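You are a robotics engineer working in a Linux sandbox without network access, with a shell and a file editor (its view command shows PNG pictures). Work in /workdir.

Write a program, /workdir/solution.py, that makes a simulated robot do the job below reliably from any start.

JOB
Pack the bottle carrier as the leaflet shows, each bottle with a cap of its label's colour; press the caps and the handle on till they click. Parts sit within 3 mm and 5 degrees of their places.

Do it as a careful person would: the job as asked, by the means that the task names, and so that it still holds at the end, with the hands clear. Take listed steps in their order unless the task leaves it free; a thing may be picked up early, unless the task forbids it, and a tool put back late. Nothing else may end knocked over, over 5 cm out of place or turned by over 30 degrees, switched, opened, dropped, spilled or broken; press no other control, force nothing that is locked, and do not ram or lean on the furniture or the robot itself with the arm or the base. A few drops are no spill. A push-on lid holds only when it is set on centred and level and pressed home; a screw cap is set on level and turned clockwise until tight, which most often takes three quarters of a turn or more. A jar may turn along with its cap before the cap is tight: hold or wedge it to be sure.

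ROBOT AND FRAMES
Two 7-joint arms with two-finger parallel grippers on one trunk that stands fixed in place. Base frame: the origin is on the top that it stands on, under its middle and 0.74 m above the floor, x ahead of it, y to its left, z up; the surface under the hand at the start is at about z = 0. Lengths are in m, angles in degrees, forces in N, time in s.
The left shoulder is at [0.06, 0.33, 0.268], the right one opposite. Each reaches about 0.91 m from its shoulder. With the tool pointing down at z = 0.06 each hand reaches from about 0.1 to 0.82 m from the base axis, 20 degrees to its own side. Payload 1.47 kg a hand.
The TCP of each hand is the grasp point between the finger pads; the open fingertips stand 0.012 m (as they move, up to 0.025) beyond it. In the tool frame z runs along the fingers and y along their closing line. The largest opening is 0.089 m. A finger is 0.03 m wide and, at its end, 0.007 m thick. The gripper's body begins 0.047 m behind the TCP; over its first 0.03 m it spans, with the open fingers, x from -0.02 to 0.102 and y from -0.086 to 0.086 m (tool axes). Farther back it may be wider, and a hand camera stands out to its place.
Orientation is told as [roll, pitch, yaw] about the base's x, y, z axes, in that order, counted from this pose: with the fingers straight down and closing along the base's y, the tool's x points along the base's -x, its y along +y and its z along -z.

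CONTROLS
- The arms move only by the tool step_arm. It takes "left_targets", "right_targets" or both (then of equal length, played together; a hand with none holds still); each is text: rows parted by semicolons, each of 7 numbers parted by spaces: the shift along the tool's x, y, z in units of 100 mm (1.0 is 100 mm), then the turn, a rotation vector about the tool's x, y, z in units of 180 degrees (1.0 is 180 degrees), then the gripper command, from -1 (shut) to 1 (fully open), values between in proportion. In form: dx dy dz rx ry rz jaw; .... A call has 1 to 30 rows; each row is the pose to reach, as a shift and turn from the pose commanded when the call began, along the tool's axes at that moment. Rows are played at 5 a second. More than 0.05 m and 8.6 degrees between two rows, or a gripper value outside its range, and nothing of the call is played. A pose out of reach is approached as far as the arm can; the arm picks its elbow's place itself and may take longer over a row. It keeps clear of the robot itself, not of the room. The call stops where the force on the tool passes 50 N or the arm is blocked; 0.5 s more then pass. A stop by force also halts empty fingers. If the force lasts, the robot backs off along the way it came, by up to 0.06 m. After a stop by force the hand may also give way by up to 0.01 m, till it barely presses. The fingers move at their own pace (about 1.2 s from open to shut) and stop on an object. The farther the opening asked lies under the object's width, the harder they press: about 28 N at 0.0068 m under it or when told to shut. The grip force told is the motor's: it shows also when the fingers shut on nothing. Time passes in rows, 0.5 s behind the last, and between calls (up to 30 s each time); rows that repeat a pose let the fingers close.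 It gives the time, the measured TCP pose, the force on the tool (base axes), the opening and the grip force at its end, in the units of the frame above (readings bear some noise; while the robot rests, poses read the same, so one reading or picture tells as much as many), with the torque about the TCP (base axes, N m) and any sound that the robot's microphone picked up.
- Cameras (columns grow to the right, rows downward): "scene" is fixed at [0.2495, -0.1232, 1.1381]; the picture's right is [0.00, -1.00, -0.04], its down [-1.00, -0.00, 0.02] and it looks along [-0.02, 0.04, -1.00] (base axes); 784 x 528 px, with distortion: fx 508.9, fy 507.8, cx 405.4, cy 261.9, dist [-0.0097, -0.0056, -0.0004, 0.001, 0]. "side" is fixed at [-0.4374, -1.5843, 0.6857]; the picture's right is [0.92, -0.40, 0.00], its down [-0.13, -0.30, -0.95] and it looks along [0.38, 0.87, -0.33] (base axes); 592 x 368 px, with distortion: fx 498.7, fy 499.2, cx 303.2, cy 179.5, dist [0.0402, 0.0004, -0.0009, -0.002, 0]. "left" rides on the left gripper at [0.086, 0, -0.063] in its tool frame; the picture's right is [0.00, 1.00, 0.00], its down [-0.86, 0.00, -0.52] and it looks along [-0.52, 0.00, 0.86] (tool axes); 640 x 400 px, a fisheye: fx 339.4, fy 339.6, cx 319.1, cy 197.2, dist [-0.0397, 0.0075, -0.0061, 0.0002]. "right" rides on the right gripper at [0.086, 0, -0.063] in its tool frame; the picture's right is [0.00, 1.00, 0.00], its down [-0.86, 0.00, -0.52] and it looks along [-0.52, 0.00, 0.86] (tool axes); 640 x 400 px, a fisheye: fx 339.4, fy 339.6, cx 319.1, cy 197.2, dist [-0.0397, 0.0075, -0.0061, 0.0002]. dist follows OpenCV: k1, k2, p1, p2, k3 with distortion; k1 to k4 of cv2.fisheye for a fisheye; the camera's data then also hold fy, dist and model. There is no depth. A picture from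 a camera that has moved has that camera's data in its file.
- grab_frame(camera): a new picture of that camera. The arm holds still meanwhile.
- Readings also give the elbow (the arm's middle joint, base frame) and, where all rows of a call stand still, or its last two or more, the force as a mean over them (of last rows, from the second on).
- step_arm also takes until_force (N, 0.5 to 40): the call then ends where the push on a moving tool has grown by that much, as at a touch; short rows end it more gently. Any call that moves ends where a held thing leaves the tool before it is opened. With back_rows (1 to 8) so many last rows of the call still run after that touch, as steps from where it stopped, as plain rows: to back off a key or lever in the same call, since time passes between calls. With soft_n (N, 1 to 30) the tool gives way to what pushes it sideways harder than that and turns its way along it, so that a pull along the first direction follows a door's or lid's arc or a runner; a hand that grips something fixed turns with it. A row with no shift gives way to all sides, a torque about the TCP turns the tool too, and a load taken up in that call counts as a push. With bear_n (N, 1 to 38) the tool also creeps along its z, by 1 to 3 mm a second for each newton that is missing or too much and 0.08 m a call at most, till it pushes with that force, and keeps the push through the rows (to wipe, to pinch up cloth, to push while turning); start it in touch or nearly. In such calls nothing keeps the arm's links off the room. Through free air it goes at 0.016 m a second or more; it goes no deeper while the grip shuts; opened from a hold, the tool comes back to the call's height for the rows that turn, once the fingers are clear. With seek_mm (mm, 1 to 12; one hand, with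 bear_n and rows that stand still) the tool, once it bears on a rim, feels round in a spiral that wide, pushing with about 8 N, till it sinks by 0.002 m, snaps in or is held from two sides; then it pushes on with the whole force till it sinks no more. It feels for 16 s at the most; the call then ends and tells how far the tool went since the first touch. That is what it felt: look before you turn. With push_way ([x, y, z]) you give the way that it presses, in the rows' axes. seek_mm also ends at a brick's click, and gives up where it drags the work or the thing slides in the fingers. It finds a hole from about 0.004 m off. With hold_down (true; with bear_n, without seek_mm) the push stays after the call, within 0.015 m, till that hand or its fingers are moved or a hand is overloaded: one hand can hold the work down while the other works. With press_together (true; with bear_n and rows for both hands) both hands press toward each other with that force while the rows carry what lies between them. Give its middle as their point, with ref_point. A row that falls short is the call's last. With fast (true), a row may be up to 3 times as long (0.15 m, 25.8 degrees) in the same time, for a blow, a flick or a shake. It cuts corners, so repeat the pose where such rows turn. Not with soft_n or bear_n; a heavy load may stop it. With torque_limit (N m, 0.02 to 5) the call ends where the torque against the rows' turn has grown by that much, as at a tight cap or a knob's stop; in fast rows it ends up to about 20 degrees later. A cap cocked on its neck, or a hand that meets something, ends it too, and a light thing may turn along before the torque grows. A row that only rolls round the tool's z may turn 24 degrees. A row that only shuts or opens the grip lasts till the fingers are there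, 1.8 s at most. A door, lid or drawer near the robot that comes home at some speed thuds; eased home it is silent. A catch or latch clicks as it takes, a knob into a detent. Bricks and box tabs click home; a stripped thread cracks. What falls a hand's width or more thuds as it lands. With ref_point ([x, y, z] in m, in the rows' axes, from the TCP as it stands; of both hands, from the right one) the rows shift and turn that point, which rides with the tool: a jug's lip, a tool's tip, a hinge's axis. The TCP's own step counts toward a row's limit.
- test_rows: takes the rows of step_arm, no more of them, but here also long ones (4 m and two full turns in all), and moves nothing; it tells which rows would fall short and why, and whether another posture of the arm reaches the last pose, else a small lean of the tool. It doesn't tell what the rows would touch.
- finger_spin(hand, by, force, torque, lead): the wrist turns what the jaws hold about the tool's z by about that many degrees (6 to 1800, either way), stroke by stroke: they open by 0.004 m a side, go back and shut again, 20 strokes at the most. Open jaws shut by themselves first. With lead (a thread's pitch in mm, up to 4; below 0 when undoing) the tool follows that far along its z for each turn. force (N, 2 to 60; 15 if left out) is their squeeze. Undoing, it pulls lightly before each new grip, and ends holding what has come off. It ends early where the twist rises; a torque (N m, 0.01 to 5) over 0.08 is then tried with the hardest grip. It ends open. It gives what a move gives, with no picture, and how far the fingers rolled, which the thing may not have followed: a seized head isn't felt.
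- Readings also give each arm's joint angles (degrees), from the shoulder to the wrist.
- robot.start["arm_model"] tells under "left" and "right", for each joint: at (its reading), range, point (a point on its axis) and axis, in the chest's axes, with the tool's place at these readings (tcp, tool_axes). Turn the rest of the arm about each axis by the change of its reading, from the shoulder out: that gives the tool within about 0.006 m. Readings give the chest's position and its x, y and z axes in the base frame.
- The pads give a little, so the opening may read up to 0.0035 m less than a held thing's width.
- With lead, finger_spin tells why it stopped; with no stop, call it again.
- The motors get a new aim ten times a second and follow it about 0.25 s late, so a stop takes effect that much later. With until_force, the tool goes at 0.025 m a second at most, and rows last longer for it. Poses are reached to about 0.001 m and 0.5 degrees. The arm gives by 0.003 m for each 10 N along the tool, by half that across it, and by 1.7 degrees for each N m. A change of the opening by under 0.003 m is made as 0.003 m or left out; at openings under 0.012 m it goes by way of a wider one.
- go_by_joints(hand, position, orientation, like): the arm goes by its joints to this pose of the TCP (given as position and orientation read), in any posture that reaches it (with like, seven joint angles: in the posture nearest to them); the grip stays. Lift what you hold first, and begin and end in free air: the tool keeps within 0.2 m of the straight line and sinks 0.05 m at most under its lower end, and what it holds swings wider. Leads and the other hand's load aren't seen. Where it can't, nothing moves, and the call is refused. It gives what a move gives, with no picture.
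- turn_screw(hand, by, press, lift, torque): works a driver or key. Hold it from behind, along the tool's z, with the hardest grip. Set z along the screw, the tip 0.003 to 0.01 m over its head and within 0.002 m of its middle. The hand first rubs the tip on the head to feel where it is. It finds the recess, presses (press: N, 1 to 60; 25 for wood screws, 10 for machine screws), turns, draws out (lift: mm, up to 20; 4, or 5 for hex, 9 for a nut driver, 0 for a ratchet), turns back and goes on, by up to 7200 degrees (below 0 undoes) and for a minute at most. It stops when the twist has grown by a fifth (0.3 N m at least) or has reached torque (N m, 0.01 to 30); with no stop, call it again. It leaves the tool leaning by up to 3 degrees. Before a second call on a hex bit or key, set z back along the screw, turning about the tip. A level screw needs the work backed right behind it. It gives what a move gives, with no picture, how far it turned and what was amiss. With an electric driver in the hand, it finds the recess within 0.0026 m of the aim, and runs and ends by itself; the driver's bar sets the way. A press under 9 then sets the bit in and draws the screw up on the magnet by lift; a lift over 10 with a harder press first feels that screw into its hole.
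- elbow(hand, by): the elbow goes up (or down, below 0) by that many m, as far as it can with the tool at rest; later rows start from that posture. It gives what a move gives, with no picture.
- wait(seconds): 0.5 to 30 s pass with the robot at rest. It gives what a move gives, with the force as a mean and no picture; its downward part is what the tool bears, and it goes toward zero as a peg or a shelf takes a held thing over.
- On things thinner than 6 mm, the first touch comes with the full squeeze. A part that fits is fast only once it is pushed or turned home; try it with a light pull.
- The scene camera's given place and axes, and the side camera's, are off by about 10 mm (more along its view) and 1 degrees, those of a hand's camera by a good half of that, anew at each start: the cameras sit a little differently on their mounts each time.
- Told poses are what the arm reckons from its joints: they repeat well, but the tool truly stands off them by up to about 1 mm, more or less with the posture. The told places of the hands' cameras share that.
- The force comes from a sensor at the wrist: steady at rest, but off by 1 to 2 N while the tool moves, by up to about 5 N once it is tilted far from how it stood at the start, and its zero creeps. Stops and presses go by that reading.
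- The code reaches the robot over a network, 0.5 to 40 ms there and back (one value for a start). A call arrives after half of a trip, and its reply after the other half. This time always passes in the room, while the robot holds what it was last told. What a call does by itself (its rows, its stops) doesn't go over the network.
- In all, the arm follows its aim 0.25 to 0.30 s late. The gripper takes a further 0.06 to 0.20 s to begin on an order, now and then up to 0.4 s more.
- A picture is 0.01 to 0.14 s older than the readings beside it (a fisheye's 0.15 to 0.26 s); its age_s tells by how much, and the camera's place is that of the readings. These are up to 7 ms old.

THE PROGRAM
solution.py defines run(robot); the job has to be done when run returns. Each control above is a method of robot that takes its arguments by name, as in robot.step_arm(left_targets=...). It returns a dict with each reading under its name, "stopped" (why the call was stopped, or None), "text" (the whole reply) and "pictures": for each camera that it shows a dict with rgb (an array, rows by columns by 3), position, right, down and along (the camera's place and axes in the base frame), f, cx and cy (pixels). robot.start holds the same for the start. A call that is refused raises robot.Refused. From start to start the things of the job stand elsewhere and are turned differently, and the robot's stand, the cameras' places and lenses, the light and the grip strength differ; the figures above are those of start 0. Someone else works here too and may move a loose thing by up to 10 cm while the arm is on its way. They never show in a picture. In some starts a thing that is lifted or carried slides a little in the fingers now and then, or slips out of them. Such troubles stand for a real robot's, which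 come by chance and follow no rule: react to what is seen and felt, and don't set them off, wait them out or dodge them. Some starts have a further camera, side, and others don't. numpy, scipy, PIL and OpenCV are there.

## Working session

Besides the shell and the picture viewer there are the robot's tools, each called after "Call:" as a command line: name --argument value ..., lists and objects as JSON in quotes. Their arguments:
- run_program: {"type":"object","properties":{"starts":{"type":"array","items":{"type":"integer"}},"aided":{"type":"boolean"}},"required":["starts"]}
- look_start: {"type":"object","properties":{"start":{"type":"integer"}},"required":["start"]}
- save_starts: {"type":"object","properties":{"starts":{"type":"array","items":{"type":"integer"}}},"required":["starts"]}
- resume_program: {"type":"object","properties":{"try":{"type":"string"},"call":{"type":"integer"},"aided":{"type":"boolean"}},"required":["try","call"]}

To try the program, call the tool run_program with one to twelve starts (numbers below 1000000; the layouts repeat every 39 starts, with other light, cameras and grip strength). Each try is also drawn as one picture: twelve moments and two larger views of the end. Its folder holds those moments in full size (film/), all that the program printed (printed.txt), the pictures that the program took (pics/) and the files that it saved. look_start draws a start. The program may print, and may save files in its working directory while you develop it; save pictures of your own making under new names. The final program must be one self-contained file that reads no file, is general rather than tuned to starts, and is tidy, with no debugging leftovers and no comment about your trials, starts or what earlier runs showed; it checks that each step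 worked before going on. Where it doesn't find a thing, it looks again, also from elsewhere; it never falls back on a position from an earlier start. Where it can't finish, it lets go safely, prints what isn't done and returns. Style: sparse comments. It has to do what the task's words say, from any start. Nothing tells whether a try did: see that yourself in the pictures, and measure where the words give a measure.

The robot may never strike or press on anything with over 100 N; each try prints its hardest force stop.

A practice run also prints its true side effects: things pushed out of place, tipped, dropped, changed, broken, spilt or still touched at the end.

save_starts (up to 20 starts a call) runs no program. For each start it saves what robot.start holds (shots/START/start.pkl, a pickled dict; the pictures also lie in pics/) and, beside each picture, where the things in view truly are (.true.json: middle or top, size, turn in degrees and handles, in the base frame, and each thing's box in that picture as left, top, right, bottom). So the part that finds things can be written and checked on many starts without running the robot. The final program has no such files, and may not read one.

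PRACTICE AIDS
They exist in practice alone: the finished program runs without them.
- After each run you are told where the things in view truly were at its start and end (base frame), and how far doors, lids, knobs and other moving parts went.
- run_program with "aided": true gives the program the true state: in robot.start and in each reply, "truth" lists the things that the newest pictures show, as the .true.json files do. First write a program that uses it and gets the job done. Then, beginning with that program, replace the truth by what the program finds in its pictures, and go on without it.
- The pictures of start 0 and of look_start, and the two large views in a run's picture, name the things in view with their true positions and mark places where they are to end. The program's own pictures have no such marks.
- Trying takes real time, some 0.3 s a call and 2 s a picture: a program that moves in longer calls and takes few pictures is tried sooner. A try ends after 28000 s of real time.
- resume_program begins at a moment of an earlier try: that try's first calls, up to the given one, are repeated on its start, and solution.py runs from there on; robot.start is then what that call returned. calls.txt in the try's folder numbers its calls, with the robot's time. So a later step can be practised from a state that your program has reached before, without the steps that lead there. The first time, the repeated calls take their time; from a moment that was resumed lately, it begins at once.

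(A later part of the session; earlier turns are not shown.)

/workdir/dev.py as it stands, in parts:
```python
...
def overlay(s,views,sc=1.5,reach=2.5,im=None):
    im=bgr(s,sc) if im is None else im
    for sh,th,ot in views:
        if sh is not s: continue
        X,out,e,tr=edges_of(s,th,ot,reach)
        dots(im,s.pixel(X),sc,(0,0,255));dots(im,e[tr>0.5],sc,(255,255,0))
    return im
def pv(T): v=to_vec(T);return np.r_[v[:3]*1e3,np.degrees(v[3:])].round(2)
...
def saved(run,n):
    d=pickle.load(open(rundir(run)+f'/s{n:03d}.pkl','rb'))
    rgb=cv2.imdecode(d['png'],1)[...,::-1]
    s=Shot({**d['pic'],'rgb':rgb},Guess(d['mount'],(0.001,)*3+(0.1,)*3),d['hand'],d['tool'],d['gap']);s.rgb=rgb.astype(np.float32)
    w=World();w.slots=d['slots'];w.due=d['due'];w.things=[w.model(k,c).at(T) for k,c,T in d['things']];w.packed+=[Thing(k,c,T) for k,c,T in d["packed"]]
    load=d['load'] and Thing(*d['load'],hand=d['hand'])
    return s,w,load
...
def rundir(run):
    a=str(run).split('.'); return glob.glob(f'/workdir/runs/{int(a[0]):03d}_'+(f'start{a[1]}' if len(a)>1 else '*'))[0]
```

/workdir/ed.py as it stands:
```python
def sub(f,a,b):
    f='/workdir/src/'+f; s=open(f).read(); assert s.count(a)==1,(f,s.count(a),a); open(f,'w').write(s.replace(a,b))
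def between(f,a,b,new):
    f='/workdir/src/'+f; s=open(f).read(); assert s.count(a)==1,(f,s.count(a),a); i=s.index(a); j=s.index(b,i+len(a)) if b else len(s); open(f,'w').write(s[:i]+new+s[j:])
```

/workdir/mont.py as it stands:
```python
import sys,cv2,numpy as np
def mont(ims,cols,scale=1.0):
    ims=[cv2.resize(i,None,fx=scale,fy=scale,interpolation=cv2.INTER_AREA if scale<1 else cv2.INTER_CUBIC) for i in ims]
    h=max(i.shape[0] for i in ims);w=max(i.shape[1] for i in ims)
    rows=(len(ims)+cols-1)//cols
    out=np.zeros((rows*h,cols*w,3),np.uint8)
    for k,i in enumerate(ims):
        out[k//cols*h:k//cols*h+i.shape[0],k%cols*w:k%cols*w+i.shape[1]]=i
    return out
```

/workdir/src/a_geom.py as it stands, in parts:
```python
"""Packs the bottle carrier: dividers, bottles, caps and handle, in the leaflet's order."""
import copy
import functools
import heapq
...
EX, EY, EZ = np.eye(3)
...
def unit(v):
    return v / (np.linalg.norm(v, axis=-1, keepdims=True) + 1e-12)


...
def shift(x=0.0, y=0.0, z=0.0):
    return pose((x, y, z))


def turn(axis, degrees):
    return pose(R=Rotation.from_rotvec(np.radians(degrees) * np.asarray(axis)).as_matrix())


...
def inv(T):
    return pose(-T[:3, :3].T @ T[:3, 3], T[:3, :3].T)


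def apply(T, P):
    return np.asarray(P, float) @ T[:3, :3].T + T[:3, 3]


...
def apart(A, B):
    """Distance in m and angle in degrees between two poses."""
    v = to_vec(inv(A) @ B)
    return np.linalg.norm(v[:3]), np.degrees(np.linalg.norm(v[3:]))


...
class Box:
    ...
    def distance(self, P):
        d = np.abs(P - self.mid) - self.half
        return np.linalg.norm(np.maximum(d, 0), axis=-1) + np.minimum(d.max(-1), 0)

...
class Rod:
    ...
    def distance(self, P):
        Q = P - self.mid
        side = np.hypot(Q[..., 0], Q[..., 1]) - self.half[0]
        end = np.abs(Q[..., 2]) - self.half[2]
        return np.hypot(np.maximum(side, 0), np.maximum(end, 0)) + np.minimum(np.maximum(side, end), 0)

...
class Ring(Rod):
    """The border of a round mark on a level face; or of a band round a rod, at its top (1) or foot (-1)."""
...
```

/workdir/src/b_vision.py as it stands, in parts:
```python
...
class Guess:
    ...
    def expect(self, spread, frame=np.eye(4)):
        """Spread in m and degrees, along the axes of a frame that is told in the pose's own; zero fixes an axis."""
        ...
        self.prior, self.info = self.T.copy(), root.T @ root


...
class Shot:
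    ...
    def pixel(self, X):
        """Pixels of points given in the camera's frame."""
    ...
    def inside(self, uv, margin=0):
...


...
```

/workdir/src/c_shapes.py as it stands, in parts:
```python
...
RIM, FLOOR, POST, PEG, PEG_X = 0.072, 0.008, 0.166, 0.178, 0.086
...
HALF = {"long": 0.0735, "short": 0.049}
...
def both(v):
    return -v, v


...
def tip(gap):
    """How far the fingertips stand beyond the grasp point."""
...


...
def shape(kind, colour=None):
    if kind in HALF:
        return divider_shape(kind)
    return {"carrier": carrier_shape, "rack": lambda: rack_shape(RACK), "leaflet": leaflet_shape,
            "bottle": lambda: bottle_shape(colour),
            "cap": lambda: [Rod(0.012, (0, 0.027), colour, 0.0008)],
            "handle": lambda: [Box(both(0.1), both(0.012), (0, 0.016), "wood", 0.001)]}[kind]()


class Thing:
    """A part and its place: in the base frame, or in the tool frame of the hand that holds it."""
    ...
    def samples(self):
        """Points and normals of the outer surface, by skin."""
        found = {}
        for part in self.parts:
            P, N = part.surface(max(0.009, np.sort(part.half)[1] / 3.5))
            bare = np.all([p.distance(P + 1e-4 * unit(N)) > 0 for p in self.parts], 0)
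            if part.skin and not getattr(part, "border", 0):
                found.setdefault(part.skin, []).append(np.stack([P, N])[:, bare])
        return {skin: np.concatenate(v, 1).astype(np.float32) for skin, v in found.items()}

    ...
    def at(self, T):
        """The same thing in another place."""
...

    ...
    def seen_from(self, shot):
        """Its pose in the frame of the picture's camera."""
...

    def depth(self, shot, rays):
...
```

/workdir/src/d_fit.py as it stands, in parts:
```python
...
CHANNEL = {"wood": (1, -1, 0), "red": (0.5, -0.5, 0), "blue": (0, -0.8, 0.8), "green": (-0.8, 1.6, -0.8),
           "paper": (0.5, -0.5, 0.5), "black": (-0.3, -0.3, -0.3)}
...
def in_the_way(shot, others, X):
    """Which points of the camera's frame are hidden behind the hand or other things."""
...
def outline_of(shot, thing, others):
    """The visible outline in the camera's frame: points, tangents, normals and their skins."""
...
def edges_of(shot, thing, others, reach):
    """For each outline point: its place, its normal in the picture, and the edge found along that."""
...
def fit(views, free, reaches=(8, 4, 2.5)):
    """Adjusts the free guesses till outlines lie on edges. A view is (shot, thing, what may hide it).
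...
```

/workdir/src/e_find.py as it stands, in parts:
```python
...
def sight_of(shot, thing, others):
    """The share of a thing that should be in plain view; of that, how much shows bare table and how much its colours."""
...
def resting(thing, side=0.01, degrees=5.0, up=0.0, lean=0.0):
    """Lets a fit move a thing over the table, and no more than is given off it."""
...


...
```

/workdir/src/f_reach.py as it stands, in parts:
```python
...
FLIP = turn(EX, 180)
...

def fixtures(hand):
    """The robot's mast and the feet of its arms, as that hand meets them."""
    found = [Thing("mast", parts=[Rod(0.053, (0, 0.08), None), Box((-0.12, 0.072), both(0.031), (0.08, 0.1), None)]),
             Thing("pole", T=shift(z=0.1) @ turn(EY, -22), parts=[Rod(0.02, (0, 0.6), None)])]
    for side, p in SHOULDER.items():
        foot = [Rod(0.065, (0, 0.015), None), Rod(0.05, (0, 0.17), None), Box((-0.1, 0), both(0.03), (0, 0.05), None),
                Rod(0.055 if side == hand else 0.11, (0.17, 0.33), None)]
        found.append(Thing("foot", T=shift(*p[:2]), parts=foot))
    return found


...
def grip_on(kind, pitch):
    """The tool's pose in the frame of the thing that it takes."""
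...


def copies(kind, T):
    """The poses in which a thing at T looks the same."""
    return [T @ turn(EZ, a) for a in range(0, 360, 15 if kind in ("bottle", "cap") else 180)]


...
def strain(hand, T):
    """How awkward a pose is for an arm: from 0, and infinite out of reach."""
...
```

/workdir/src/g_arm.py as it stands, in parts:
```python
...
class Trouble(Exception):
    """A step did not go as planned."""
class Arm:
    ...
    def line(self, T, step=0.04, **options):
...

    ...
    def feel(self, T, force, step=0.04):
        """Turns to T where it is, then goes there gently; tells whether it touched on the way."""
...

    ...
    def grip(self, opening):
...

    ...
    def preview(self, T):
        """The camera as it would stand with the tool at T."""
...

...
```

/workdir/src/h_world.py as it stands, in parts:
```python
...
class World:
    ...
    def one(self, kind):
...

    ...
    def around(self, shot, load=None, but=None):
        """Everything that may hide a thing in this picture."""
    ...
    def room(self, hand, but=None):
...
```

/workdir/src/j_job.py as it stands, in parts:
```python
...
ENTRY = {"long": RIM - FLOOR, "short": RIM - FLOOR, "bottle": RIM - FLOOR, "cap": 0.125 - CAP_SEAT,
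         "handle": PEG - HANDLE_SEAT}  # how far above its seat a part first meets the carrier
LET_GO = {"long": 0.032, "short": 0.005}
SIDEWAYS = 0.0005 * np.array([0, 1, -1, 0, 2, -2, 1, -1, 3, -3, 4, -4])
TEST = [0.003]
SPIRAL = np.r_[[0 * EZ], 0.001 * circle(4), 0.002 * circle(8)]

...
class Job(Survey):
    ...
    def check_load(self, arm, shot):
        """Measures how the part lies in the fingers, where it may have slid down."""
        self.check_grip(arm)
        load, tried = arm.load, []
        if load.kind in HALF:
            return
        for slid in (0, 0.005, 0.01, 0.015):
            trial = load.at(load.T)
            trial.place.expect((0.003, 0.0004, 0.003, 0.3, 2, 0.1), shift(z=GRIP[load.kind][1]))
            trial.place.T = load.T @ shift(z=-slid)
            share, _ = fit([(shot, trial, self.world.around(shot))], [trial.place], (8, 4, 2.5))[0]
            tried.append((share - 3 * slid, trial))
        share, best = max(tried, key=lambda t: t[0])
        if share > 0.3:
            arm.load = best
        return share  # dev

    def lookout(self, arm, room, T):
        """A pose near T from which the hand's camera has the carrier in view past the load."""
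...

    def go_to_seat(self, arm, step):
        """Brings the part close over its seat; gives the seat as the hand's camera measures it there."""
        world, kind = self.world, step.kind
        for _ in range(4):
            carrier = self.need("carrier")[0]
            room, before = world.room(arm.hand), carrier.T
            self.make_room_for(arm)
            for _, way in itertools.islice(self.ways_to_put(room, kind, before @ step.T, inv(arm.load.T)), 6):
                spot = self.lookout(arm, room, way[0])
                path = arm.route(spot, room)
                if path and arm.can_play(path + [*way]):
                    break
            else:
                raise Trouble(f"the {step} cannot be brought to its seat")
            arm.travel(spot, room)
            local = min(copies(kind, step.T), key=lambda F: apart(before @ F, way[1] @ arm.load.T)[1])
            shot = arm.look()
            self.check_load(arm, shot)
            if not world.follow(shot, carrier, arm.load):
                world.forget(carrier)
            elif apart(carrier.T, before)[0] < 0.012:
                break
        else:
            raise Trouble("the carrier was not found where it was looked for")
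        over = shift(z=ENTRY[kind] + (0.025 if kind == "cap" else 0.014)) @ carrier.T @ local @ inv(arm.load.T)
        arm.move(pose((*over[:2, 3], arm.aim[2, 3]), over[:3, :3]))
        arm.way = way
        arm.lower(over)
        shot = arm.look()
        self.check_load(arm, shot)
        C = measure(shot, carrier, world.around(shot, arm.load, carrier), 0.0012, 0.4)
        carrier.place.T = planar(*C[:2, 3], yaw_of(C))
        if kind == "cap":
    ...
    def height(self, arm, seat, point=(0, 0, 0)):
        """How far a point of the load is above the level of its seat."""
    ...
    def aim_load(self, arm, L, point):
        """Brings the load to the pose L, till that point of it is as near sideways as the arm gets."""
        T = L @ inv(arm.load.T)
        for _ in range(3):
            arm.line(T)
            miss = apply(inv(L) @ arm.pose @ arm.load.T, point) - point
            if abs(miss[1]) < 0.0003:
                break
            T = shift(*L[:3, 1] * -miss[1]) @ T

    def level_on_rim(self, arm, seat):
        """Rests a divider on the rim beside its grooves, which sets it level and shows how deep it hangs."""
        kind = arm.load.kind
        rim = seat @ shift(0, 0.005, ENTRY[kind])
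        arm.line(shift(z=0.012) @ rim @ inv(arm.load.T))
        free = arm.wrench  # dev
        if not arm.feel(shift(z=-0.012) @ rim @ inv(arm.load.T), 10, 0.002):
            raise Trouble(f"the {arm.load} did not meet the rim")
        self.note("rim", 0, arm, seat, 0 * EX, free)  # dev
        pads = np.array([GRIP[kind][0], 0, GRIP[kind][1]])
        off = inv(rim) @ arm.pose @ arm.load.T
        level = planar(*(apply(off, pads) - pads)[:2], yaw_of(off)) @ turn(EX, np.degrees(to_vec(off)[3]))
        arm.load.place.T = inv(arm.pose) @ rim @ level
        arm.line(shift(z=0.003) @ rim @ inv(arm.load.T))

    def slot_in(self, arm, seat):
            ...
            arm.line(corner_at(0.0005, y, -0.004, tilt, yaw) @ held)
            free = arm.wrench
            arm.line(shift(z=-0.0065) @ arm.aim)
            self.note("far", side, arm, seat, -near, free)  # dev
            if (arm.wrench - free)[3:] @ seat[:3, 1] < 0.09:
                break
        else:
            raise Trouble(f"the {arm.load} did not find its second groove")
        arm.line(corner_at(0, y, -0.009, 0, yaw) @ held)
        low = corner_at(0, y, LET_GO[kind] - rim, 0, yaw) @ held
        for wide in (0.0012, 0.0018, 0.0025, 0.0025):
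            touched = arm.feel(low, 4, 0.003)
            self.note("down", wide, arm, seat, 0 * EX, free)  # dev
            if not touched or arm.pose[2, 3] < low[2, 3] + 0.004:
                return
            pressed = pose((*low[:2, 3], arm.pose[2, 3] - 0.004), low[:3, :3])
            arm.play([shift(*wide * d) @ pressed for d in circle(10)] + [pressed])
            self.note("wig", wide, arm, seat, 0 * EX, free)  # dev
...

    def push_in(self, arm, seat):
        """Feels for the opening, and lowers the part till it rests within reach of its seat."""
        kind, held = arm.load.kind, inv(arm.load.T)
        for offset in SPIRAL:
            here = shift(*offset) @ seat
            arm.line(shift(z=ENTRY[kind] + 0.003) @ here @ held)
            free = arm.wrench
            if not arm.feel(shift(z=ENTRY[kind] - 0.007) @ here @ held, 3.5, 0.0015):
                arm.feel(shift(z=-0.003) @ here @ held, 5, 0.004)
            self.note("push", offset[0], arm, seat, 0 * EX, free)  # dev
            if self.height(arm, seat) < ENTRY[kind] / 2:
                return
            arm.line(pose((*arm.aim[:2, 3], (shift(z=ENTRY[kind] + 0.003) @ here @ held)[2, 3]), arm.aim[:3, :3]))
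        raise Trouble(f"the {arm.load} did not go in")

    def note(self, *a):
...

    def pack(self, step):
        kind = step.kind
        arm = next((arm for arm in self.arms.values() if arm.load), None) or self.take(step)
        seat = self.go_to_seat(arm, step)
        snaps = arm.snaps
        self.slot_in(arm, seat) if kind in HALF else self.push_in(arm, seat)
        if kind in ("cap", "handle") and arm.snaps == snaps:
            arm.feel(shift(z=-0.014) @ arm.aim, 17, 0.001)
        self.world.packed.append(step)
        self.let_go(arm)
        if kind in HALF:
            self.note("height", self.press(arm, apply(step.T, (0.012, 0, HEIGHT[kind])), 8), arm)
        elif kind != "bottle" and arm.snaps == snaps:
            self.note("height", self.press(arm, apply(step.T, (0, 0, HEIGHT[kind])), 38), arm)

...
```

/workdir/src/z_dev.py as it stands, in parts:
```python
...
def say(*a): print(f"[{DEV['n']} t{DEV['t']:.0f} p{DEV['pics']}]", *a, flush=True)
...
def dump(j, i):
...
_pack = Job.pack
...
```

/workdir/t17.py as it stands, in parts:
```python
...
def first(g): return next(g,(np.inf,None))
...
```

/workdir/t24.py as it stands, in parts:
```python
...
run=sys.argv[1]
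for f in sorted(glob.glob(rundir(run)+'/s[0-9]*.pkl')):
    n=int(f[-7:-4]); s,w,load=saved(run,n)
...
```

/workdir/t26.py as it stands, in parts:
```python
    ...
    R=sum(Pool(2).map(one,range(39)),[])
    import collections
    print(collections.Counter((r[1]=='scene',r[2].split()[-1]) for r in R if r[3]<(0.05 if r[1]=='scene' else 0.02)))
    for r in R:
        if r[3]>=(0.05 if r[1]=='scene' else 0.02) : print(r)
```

View /workdir/runs/021_start2/film.png

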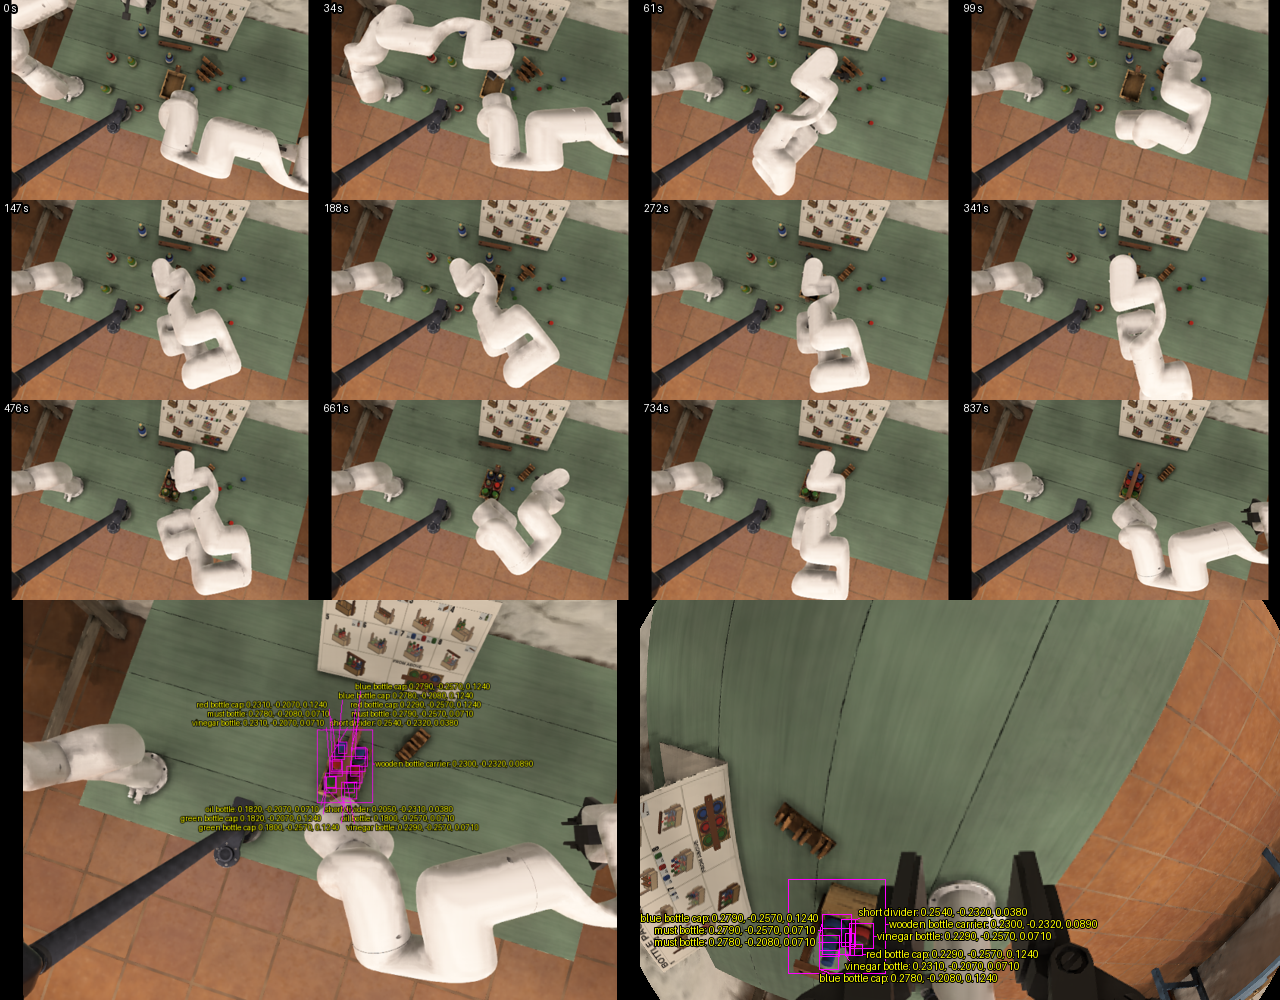

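```bash
cd /workdir; cat ed.py; python - <<'E'
from ed import *
between('a_geom.py','class Ring(Rod):',None,'') if False else None
s=open('src/a_geom.py').read()
s+='''

class Hole(Ring):
    """The border of a round hole in a level face."""

    def __init__(self, r, x, z, skin):
        super().__init__(r, z, skin)
        self.mid[0] = x

    def outline(self, eye, step):
        P, T, N = super().outline(eye, step)
        return np.stack([P, T, -N])
'''
open('src/a_geom.py','w').write(s)
E
cat > t27.py <<'E'
from dev import *
def hs(r,x,h): return [Box(both(0.1), both(0.012), (0, h), "wood", 0.001)]+[Hole(r,s*x,h,'wood') for s in (-1,1)]
for run,n in (('21.2',76),('21.2',77),('21.2',78),('21.5',79),('21.5',80),('21.5',81)):
    s,w,load=saved(run,n)
    th=load or w.one('handle'); o=w.around(s,None,th)
    for r in (0.004,0.0045,0.005,0.0055):
        t=Thing('handle',T=th.T,parts=hs(r,0.086,0.016),hand=th.hand)
        g=resting(t,0.003,2,0.001,1 if load else 0.05)
        sh=fit([(s,t,o)],[g],(10,5,2.5))
        t2=Thing('handle',T=t.T,parts=t.parts[1:],hand=th.hand)
        X,out,e,tr=edges_of(s,t2,o,2.5); miss=((s.pixel(X)-e)*out).sum(1)
        print(run,n,r,np.round(sh[0],2),pv(inv(th.T)@t.T),len(X),tr.mean().round(2),(miss@tr/tr.sum()).round(2),np.sqrt(miss**2@tr/tr.sum()).round(2))
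E
python t27.py
```

```text
def sub(f,a,b):
    f='/workdir/src/'+f; s=open(f).read(); assert s.count(a)==1,(f,s.count(a),a); open(f,'w').write(s.replace(a,b))
def between(f,a,b,new):
    f='/workdir/src/'+f; s=open(f).read(); assert s.count(a)==1,(f,s.count(a),a); i=s.index(a); j=s.index(b,i+len(a)) if b else len(s); open(f,'w').write(s[:i]+new+s[j:])
21.2 76 0.004 [  1. 200.] [-0.5  -0.41  0.62 -0.   -0.   -0.02] 32 1.0 -0.46 0.59
21.2 76 0.0045 [  0.94 203.  ] [ 0.02 -0.44  1.12 -0.    0.   -0.04] 32 1.0 -1.03 1.18
21.2 76 0.005 [  0.88 201.  ] [ 0.39 -0.44  1.5  -0.    0.   -0.06] 32 1.0 -1.58 1.76
21.2 76 0.0055 [  0.87 201.  ] [ 0.6  -0.45  1.65 -0.    0.   -0.06] 32 0.88 -1.92 2.05
21.2 77 0.004 [  0.96 437.  ] [-0.03  0.08  1.44 -0.   -0.02  0.08] 41 0.62 0.24 0.98
21.2 77 0.0045 [  0.93 441.  ] [ 0.59  0.08  1.46 -0.   -0.03  0.08] 46 0.56 -0.81 1.7
21.2 77 0.005 [  0.91 444.  ] [ 1.32  0.08  1.64 -0.   -0.02  0.08] 51 0.34 -0.49 1.37
21.2 77 0.0055 [  0.89 449.  ] [ 1.69  0.09  1.76 -0.   -0.02  0.08] 56 0.27 -0.82 1.47
21.2 78 0.004 [  0.29 221.  ] [ 0.01  0.06 -0.48  0.02  0.45 -0.06] 0 nan nan nan
21.2 78 0.0045 [  0.29 221.  ] [ 0.01  0.06 -0.48  0.02  0.45 -0.06] 0 nan nan nan
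21.2 78 0.005 [  0.29 221.  ] [ 0.01  0.06 -0.48  0.02  0.45 -0.06] 0 nan nan nan
21.2 78 0.0055 [  0.29 221.  ] [ 0.01  0.06 -0.48  0.02  0.45 -0.06] 0 nan nan nan
21.5 79 0.004 [  0.98 196.  ] [-0.14  0.53  0.09 -0.    0.   -0.01] 27 0.98 -0.42 0.69
21.5 79 0.0045 [  0.94 196.  ] [-0.54  0.52  0.57 -0.    0.    0.01] 25 0.98 -0.91 1.09
21.5 79 0.005 [  0.92 196.  ] [-0.8   0.52  0.83 -0.   -0.    0.01] 25 0.97 -1.41 1.55
21.5 79 0.0055 [  0.89 196.  ] [-0.65  0.52  0.68 -0.   -0.    0.01] 25 0.96 -1.98 2.06
21.5 80 0.004 [  1. 457.] [ 0.36  0.18  0.5   0.    0.03 -0.  ] 27 0.99 0.32 0.6
21.5 80 0.0045 [  1. 459.] [ 0.05  0.19  0.68 -0.    0.02 -0.01] 30 0.97 -0.31 0.62
21.5 80 0.005 [  0.98 463.  ] [-0.41  0.19  0.86  0.    0.01 -0.  ] 33 0.92 -0.85 1.09
21.5 80 0.0055 [  0.94 464.  ] [-0.83  0.19  0.98  0.   -0.   -0.  ] 36 0.78 -1.33 1.51
21.5 81 0.004 [  0.46 195.  ] [-0.   -0.03 -0.06  0.    0.21  0.1 ] 0 nan nan nan
21.5 81 0.0045 [  0.46 195.  ] [-0.   -0.03 -0.06  0.    0.21  0.1 ] 0 nan nan nan
21.5 81 0.005 [  0.46 195.  ] [-0.   -0.03 -0.06  0.    0.21  0.1 ] 0 nan nan nan
21.5 81 0.0055 [  0.46 195.  ] [-0.   -0.03 -0.06  0.    0.21  0.1 ] 0 nan nan nan/workdir/t27.py:12: RuntimeWarning: Mean of empty slice.
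  print(run,n,r,np.round(sh[0],2),pv(inv(th.T)@t.T),len(X),tr.mean().round(2),(miss@tr/tr.sum()).round(2),np.sqrt(miss**2@tr/tr.sum()).round(2))
numpy/_core/_methods.py:144: RuntimeWarning: invalid value encountered in divide
  ret = ret.dtype.type(ret / rcount)
/workdir/t27.py:12: RuntimeWarning: invalid value encountered in scalar divide
  print(run,n,r,np.round(sh[0],2),pv(inv(th.T)@t.T),len(X),tr.mean().round(2),(miss@tr/tr.sum()).round(2),np.sqrt(miss**2@tr/tr.sum()).round(2))
```

```bash
cd /workdir; python - <<'E'
from ed import *
between('d_fit.py','def outline_of','def edges_of','''def outline_of(shot, thing, others):
    """The visible outline in the camera's frame: points, tangents, normals and their skins."""
    C = thing.seen_from(shot)
    eye = inv(C)[:3, 3]
    step = 3.0 * max(min(p.distance(eye) for p in thing.parts), 0.03) / shot.f[0]
    found, skins, marks = [], [], []
    for part in thing.parts:
        if part.skin not in CHANNEL:
            continue
        P, T, N = part.outline(eye, step)
        keep, mark = np.ones(len(P), bool), isinstance(part, Ring)
        beside = unit(P - eye + N * np.linalg.norm(P - eye, axis=1, keepdims=True) * 2.5 / shot.f[0])
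        for other in thing.parts:
            keep &= other.depth(eye, beside) > (np.linalg.norm(P - eye, axis=1) - 0.002 if mark else 9)
        found.append(np.stack([apply(C, P), T @ C[:3, :3].T, N @ C[:3, :3].T])[:, keep])
        skins += [part.skin] * keep.sum()
        marks += [mark] * keep.sum()
    X, T, N = np.concatenate(found, 1)
    keep = shot.inside(shot.pixel(X), 5) & (X[:, 2] > 0.01)
    others = [o for o in others if o is not thing] + thing.contents
    for side in (-2.5, 2.5):
        beside = X + N * side * X[:, 2:] / shot.f[0]
        keep[keep] = ~in_the_way(shot, others, beside[keep])
    alike = [o for o in others if o.parts[0].skin and o.parts[0].skin == thing.parts[0].skin]
    rim = keep & ~np.array(marks, bool)
    keep[rim] = ~in_the_way(shot, alike, 99 * beside[rim])
    return X[keep], T[keep], N[keep], np.array(skins, str)[keep]


''')
E
cat > t27.py <<'E'
from dev import *
def hs(r,x,h,b): return [Box(both(0.1), both(0.012), (0, h), "wood", b)]+[Hole(r,s*x,h,'wood') for s in (-1,1)]
ims=[]
for run,n in (('21.2',77),('21.2',78),('21.3',-1),('21.4',-1),('21.5',80),('21.5',81)):
    if n<0: n=max(int(f[-7:-4]) for f in glob.glob(rundir(run)+'/s[0-9]*.pkl'))
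    s,w,load=saved(run,n)
    th=load or w.one('handle'); o=w.around(s,None,th)
    for r,b in ((0.0042,0.001),(0.0042,0.0002)):
        t=Thing('handle',T=th.T,parts=hs(r,0.086,0.016,b),hand=th.hand)
        g=resting(t,0.003,2,0.001,1 if load else 0.05)
        sh=fit([(s,t,o)],[g],(10,5,2.5))
        t2=Thing('handle',T=t.T,parts=t.parts[1:],hand=th.hand)
        X,out,e,tr=edges_of(s,t2,o,2.5); miss=((s.pixel(X)-e)*out).sum(1)
        print(run,n,r,np.round(sh[0],2),pv(inv(th.T)@t.T),len(X),tr.mean().round(2),(miss@tr/tr.sum()).round(2),np.sqrt(miss**2@tr/tr.sum()).round(2))
    ims.append(overlay(s,[(s,t,o)],2)[:640,420:860])
cv2.imwrite('v/a.png',np.vstack([np.hstack(ims[:3]),np.hstack(ims[3:])]))
E
python t27.py
```

```text
21.2 77 0.0042 [  0.95 438.  ] [-0.18  0.08  1.43 -0.   -0.02  0.07] 42 0.62 -0.18 0.86
21.2 77 0.0042 [  0.96 438.  ] [-0.25  0.08  0.73 -0.   -0.03  0.08] 42 0.64 -0.21 0.6
21.2 78 0.0042 [  0.25 261.  ] [ 0.92  0.06 -0.5   0.02  0.45 -0.06] 38 0.03 -0.47 0.59
21.2 78 0.0042 [  0.25 254.  ] [ 0.74  0.07 -1.    0.05  0.6  -0.06] 37 0.02 -0.31 0.62
21.3 79 0.0042 [  0.8 264. ] [-1.02 -0.02 -0.02  0.   -0.29 -0.08] 39 0.03 0.16 0.36
21.3 79 0.0042 [  0.8 262. ] [-1.07 -0.05 -0.62 -0.07 -0.34 -0.09] 39 0.03 0.13 0.39
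21.4 106 0.0042 [  0.86 215.  ] [-1.28  0.    0.06  0.02  0.    0.  ] 20 0.15 0.07 0.29
21.4 106 0.0042 [  0.86 214.  ] [-1.35  0.02 -0.62  0.08 -0.    0.  ] 21 0.15 0.09 0.35
21.5 80 0.0042 [  1. 457.] [ 0.29  0.19  0.53  0.    0.03 -0.  ] 27 0.99 0.06 0.45
21.5 80 0.0042 [  1. 460.] [ 0.43  0.19  0.09 -0.    0.01 -0.  ] 28 1.0 -0.2 0.29
21.5 81 0.0042 [  0.46 195.  ] [-0.   -0.03 -0.06  0.    0.21  0.1 ] 0 nan nan nan
21.5 81 0.0042 [  0.45 190.  ] [-0.   -0.05 -0.57  0.    0.43  0.13] 0 nan nan nan/workdir/t27.py:14: RuntimeWarning: Mean of empty slice.
  print(run,n,r,np.round(sh[0],2),pv(inv(th.T)@t.T),len(X),tr.mean().round(2),(miss@tr/tr.sum()).round(2),np.sqrt(miss**2@tr/tr.sum()).round(2))
numpy/_core/_methods.py:144: RuntimeWarning: invalid value encountered in divide
  ret = ret.dtype.type(ret / rcount)
/workdir/t27.py:14: RuntimeWarning: invalid value encountered in scalar divide
  print(run,n,r,np.round(sh[0],2),pv(inv(th.T)@t.T),len(X),tr.mean().round(2),(miss@tr/tr.sum()).round(2),np.sqrt(miss**2@tr/tr.sum()).round(2))
```

View /workdir/v/a.png

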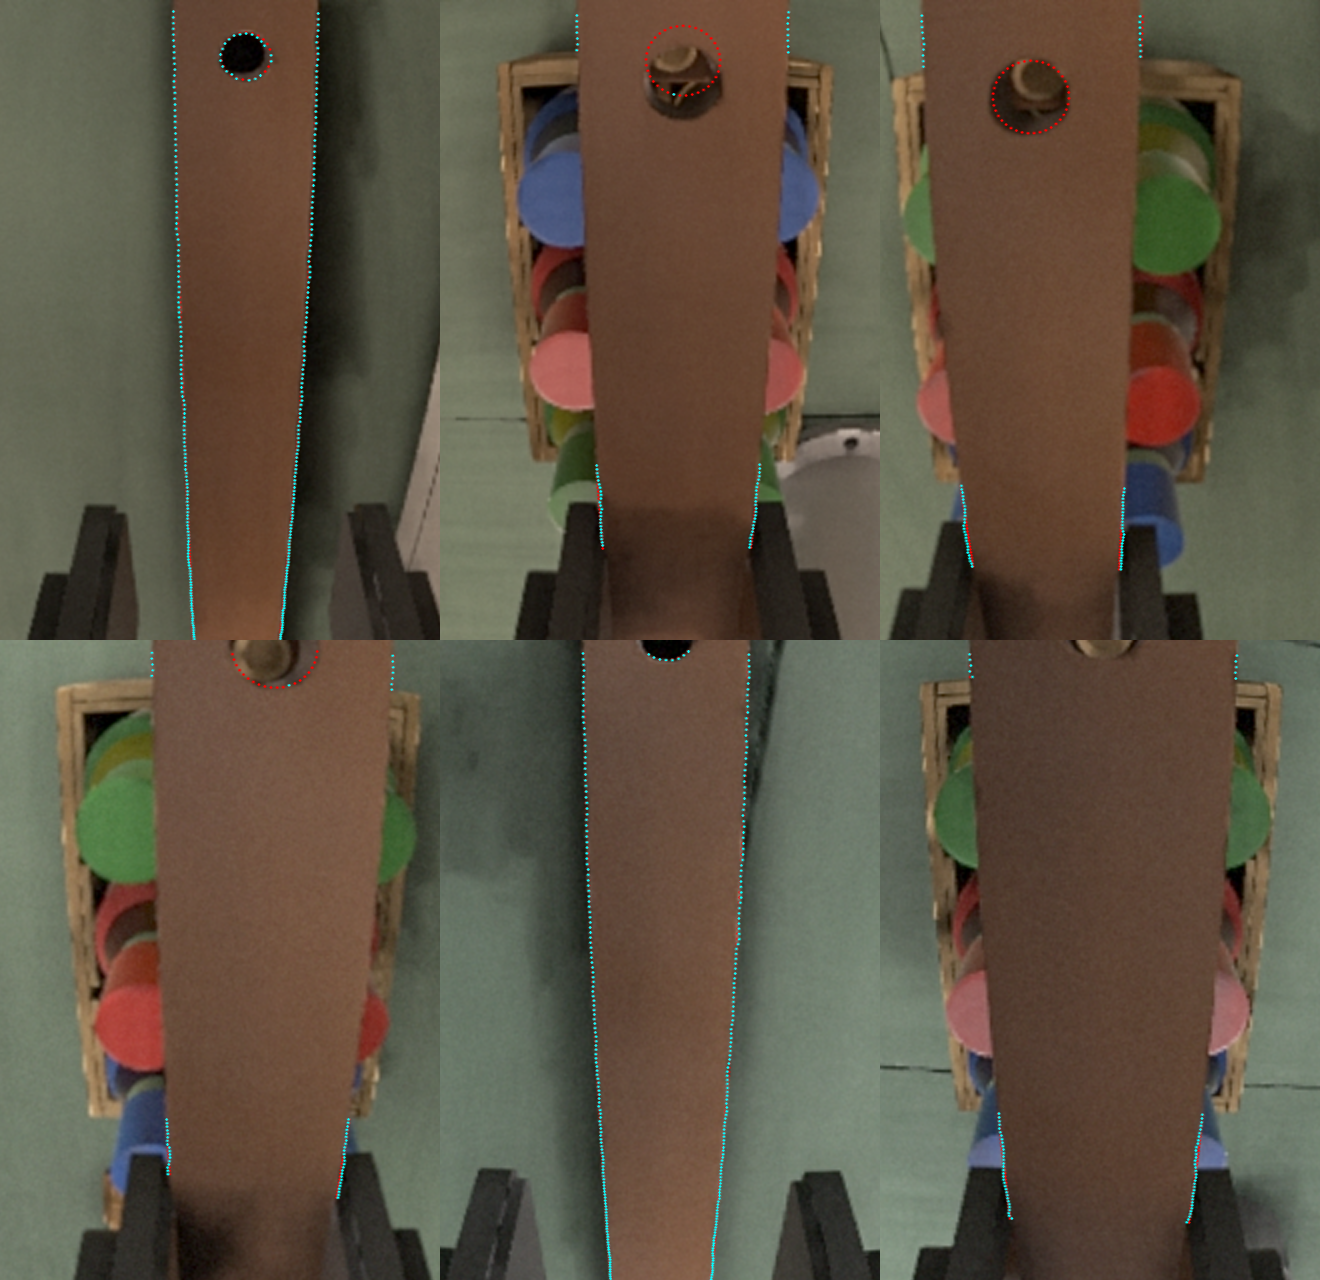

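```bash
cd /workdir; grep -n "GRIP" src/*.py | cut -c1-170
```

```text
src/f_reach.py:9:GRIP = {  # kind: where the pads take it (along, up), the TCP's distance behind that, its width, the opening
src/f_reach.py:41:    along, up, back = GRIP[kind][:3]
src/g_arm.py:123:        return abs(self.gap - GRIP[kind][3] + 0.001) < 0.003
src/j_job.py:36:        return room.visits(ways, GRIP[kind][3] + 0.008)
src/j_job.py:52:            found = room(hand, thing).visits([way_to_take(F @ G, lift) for F in copies(kind, thing.T)], GRIP[kind][4])
src/j_job.py:76:                room, arm.opening = world.room(arm.hand), GRIP[step.kind][4]
src/j_job.py:113:            arm.grip(GRIP[kind][4])
src/j_job.py:142:            trial.place.expect((0.003, 0.0004, 0.003, 0.3, 2, 0.1), shift(z=GRIP[load.kind][1]))
src/j_job.py:225:        pads = np.array([GRIP[kind][0], 0, GRIP[kind][1]])
src/j_job.py:293:        arm.grip(GRIP[arm.load.kind][3] + 0.008)
```

```bash
cd /workdir; python - <<'E'
from ed import *
sub('a_geom.py','import copy\n','import collections\nimport copy\n')
sub('c_shapes.py','''"handle": lambda: [Box(both(0.1), both(0.012), (0, 0.016), "wood", 0.001)]}[kind]()''',
'''"handle": lambda: [Box(both(0.1), both(0.012), (0, 0.016), "wood", 0.0003),
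                               *(Hole(0.0042, x, 0.016, "wood") for x in both(PEG_X))]}[kind]()''')
sub('c_shapes.py','''if part.skin and not getattr(part, "border", 0):''','''if part.skin and not getattr(part, "border", 0) and not isinstance(part, Hole):''')
between('f_reach.py','GRIP = {','\n\ndef fixtures','''Grip = collections.namedtuple("Grip", "along low width opening")  # low: how far down a part the fingertips go
GRIP = {"long": Grip(0.039, 0.038, 0.005, 0.022), "short": Grip(0.025, 0.04, 0.005, 0.022),
        "bottle": Grip(0, 0.1045, 0.019, 0.036), "cap": Grip(0, 0.004, 0.024, 0.038),
        "handle": Grip(0.028, 0.003, 0.024, 0.038)}
''')
between('f_reach.py','    along, up, back = GRIP[kind][:3]','\n\ndef copies','''    grip, a = GRIP[kind], np.radians(pitch)
    up = grip.low + 0.008 * np.cos(a) + (0.008 if kind == "bottle" else 0.015) * abs(np.sin(a))
    return shift(grip.along, 0, up) @ FLIP @ turn(EY, pitch) @ shift(z=0.008 - tip(grip.width))
''')
sub('g_arm.py','GRIP[kind][3]','GRIP[kind].width')
s=open('src/j_job.py').read()
s=s.replace('GRIP[kind][3]','GRIP[kind].width').replace('GRIP[kind][4]','GRIP[kind].opening').replace('GRIP[step.kind][4]','GRIP[step.kind].opening').replace('GRIP[arm.load.kind][3]','GRIP[arm.load.kind].width')
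open('src/j_job.py','w').write(s)
between('j_job.py','SIDEWAYS =','SPIRAL =','''NEAR_TRIES = 0.001 * np.array([(-1.2, 0), (-2.2, 0), (-1.7, 0.8), (-1.7, -0.8), (-4, 0), (-6, 0), (-8.5, 0)])
FAR_TRIES = 0.001 * np.array([(1.3, 0), (1.3, 1), (1.3, -1), (2.6, 0), (4, 0), (5.4, 0), (6.8, 0), (8.2, 0)])
''')
between('j_job.py','        for slid in (0, 0.005','    def go_to_seat','''        for x, z in ((0, 0), (0, -0.005), (0, -0.01), (0.004, 0), (-0.004, 0), (-0.008, 0), (0.004, -0.005)):
            trial = load.at(load.T)
            trial.place.expect((0.003, 0.0004, 0.003, 0.3, 2, 0.1), shift(GRIP[load.kind].along, 0, GRIP[load.kind].low + 0.01))
            trial.place.T = load.T @ shift(x, 0, z)
            share, _ = fit([(shot, trial, self.world.around(shot))], [trial.place], (8, 4, 2.5))[0]
            tried.append((share - 2 * apart(trial.T, load.T)[0], trial))
        share, best = max(tried, key=lambda t: t[0])
        if share > 0.3:
            arm.load = best
        return share  # dev

    def lookouts(self, arm, room, T):
        """Poses near T from which the hand's camera has the carrier in view past the load, the best first."""
        carrier, ahead = self.world.one("carrier"), np.cross(EZ, T[:3, 1])

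        def worth(P):
            shot = arm.preview(P)
            others = self.world.around(shot, arm.load, carrier)
            seen = min(sight_of(shot, carrier, others)[0], len(outline_of(shot, carrier, others)[0]) / 400, 0.6)
            clear = np.isfinite(strain(arm.hand, P)) and room.free([P], arm.gap, arm.load) > 0.015
            return seen * clear - apart(P, T)[0]

        offsets = itertools.product((0, -0.04, -0.08, -0.12, 0.04), both(0.075) if arm.load.kind == "handle" else [0], (0, 0.04))
        return sorted((shift(*(x * ahead + y * T[:3, 1] + z * EZ)) @ T for x, y, z in offsets), key=worth, reverse=True)

''')
sub('j_job.py','spot = self.lookout(arm, room, way[0])','spot = self.lookouts(arm, room, way[0])[0]')
sub('j_job.py','(0.025 if kind == "cap" else 0.014)','(0.014 if kind in ("bottle", "handle") else 0.022)')
between('j_job.py','    def level_on_rim','        arm.line(corner_at(0, y, -0.009','''    def gauge_on_rim(self, arm, seat):
        """Rests each end of a divider on the rim beside its groove, which shows how it hangs in the fingers."""
        kind, lows = arm.load.kind, []
        rim, held, span = seat @ shift(0, 0.02 if kind == "long" else 0.006, ENTRY[kind]), inv(arm.load.T), HALF[kind] - 0.009
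        up = self.height(arm, rim)
        arm.line(rim @ shift(z=up) @ held)
        for end in (-1, 1):
            arm.line(rim @ shift(end * 0.009, 0, up) @ held)
            free = arm.wrench  # dev
            if not arm.feel(rim @ shift(end * 0.009, 0, -0.014) @ held, 2, 0.002):
                raise Trouble(f"the {arm.load} did not meet the rim")
            self.note("rim", end * 0.001, arm, seat, end * span * EX, free)  # dev
            lows.append(self.height(arm, rim, end * span * EX))
            up = self.height(arm, rim) + 0.007
            arm.line(rim @ shift(end * 0.009, 0, up) @ held)
        arm.line(rim @ shift(z=up) @ held)
        pads = shift(GRIP[kind].along, 0, GRIP[kind].low + 0.01)
        slope = (lows[1] - lows[0]) / (2 * span)
        sunk = np.mean(lows) + slope * GRIP[kind].along
        arm.load.place.T = arm.load.T @ pads @ shift(z=-sunk) @ turn(EY, np.degrees(slope)) @ inv(pads)

    def slot_in(self, arm, seat):
        """Sets one corner of a divider in its groove, then the other, and lowers it."""
        self.gauge_on_rim(arm, seat)
        kind, held = arm.load.kind, inv(arm.load.T)
        near, rim = HALF[kind] * EX, ENTRY[kind]
        tilt = np.degrees(0.0035 / HALF[kind])

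        def corner_at(x, y, z, pitch, yaw=0.0):
            return seat @ shift(HALF[kind] + x, y, rim + z) @ turn(EZ, yaw) @ turn(EY, pitch) @ shift(-HALF[kind])

        def sinks(depth):
            free = arm.wrench
            arm.line(shift(z=-depth) @ arm.aim)
            self.note("peck", depth, arm, seat, near * (1 if depth < 0.0062 else -1), free)  # dev
            met = (arm.wrench - free)[2] > 1.8 or (arm.wrench - free)[3:] @ seat[:3, 1] > 0.16
            if met:
                arm.line(shift(z=depth) @ arm.aim)
            return not met

        for x, y in NEAR_TRIES:
            self.aim_load(arm, corner_at(x, y, 0.002, tilt), near)
            if sinks(0.006):
                break
        else:
            raise Trouble(f"the {arm.load} did not find its groove")
        y = apply(inv(seat) @ arm.pose @ arm.load.T, near)[1]
        for x, side in FAR_TRIES + (x, 0):
            yaw = np.degrees((y - side) / 2 / HALF[kind])
            arm.line(corner_at(x, y, -0.004, tilt, yaw) @ held)
            if sinks(0.0065):
                break
        else:
            raise Trouble(f"the {arm.load} did not find its second groove")
''')
sub('j_job.py','arm.line(corner_at(0, y, -0.009, 0, yaw) @ held)','arm.line(corner_at(x - 0.0004, y, -0.009, 0, yaw) @ held)')
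sub('j_job.py','low = corner_at(0, y, LET_GO','low = corner_at(x - 0.0004, y, LET_GO')
sub('j_job.py','def push_in(self, arm, seat):','def push_in(self, arm, seat, tries):')
sub('j_job.py','for offset in SPIRAL:','for offset in SPIRAL[:tries]:')
sub('j_job.py','''            free = arm.wrench
            if not arm.feel(shift(z=ENTRY''','''            free = arm.wrench  # dev
            if not arm.feel(shift(z=ENTRY''')
sub('j_job.py','def pack(self, step):','def pack(self, step, attempt):')
sub('j_job.py','self.push_in(arm, seat)\n','self.push_in(arm, seat, 13 if attempt else 5)\n')
sub('j_job.py','''            for _ in range(3):
                try:
                    self.pack(step)''','''            for attempt in range(5):
                try:
                    self.pack(step, attempt)''')
sub('z_dev.py','''def pack(self, step):
    dump(self, 0); say('pack', str(step)); return _pack(self, step)''','''def pack(self, step, *a):
    dump(self, 0); say('pack', str(step)); return _pack(self, step, *a)''')
E
./build.sh; cat > t28.py <<'E'
from dev import *
# how much of the carrier the sideways lookout would see with the handle
s,w,load=saved('21.5',81); c=w.one('carrier')
load=Thing('handle',T=inv(grip_on('handle',0)),hand=s.hand)
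T=s.base
for x,y,z in itertools.product((0,-0.04,0.04),(0,0.075),(0,0.04)):
    p=copy.copy(s); p.base=shift(*(x*np.cross(EZ,T[:3,1])+y*T[:3,1]+z*EZ))@T
    o=w.around(p,load,c); print(x,y,z,round(sight_of(p,c,o)[0],2),len(outline_of(p,c,o)[0]),len(outline_of(p,load,w.around(p))[0]))
E
python t28.py
```

```text
1724 solution.py
0 0 0 0.32 542 228
0 0 0.04 0.18 423 256
0 0.075 0 0.85 311 361
0 0.075 0.04 0.78 271 374
-0.04 0 0 0.31 252 272
-0.04 0 0.04 0.24 204 292
-0.04 0.075 0 0.7 260 383
-0.04 0.075 0.04 0.66 227 392
0.04 0 0 0.21 425 277
0.04 0 0.04 0.01 369 313
0.04 0.075 0 0.77 341 380
0.04 0.075 0.04 0.71 292 394
```

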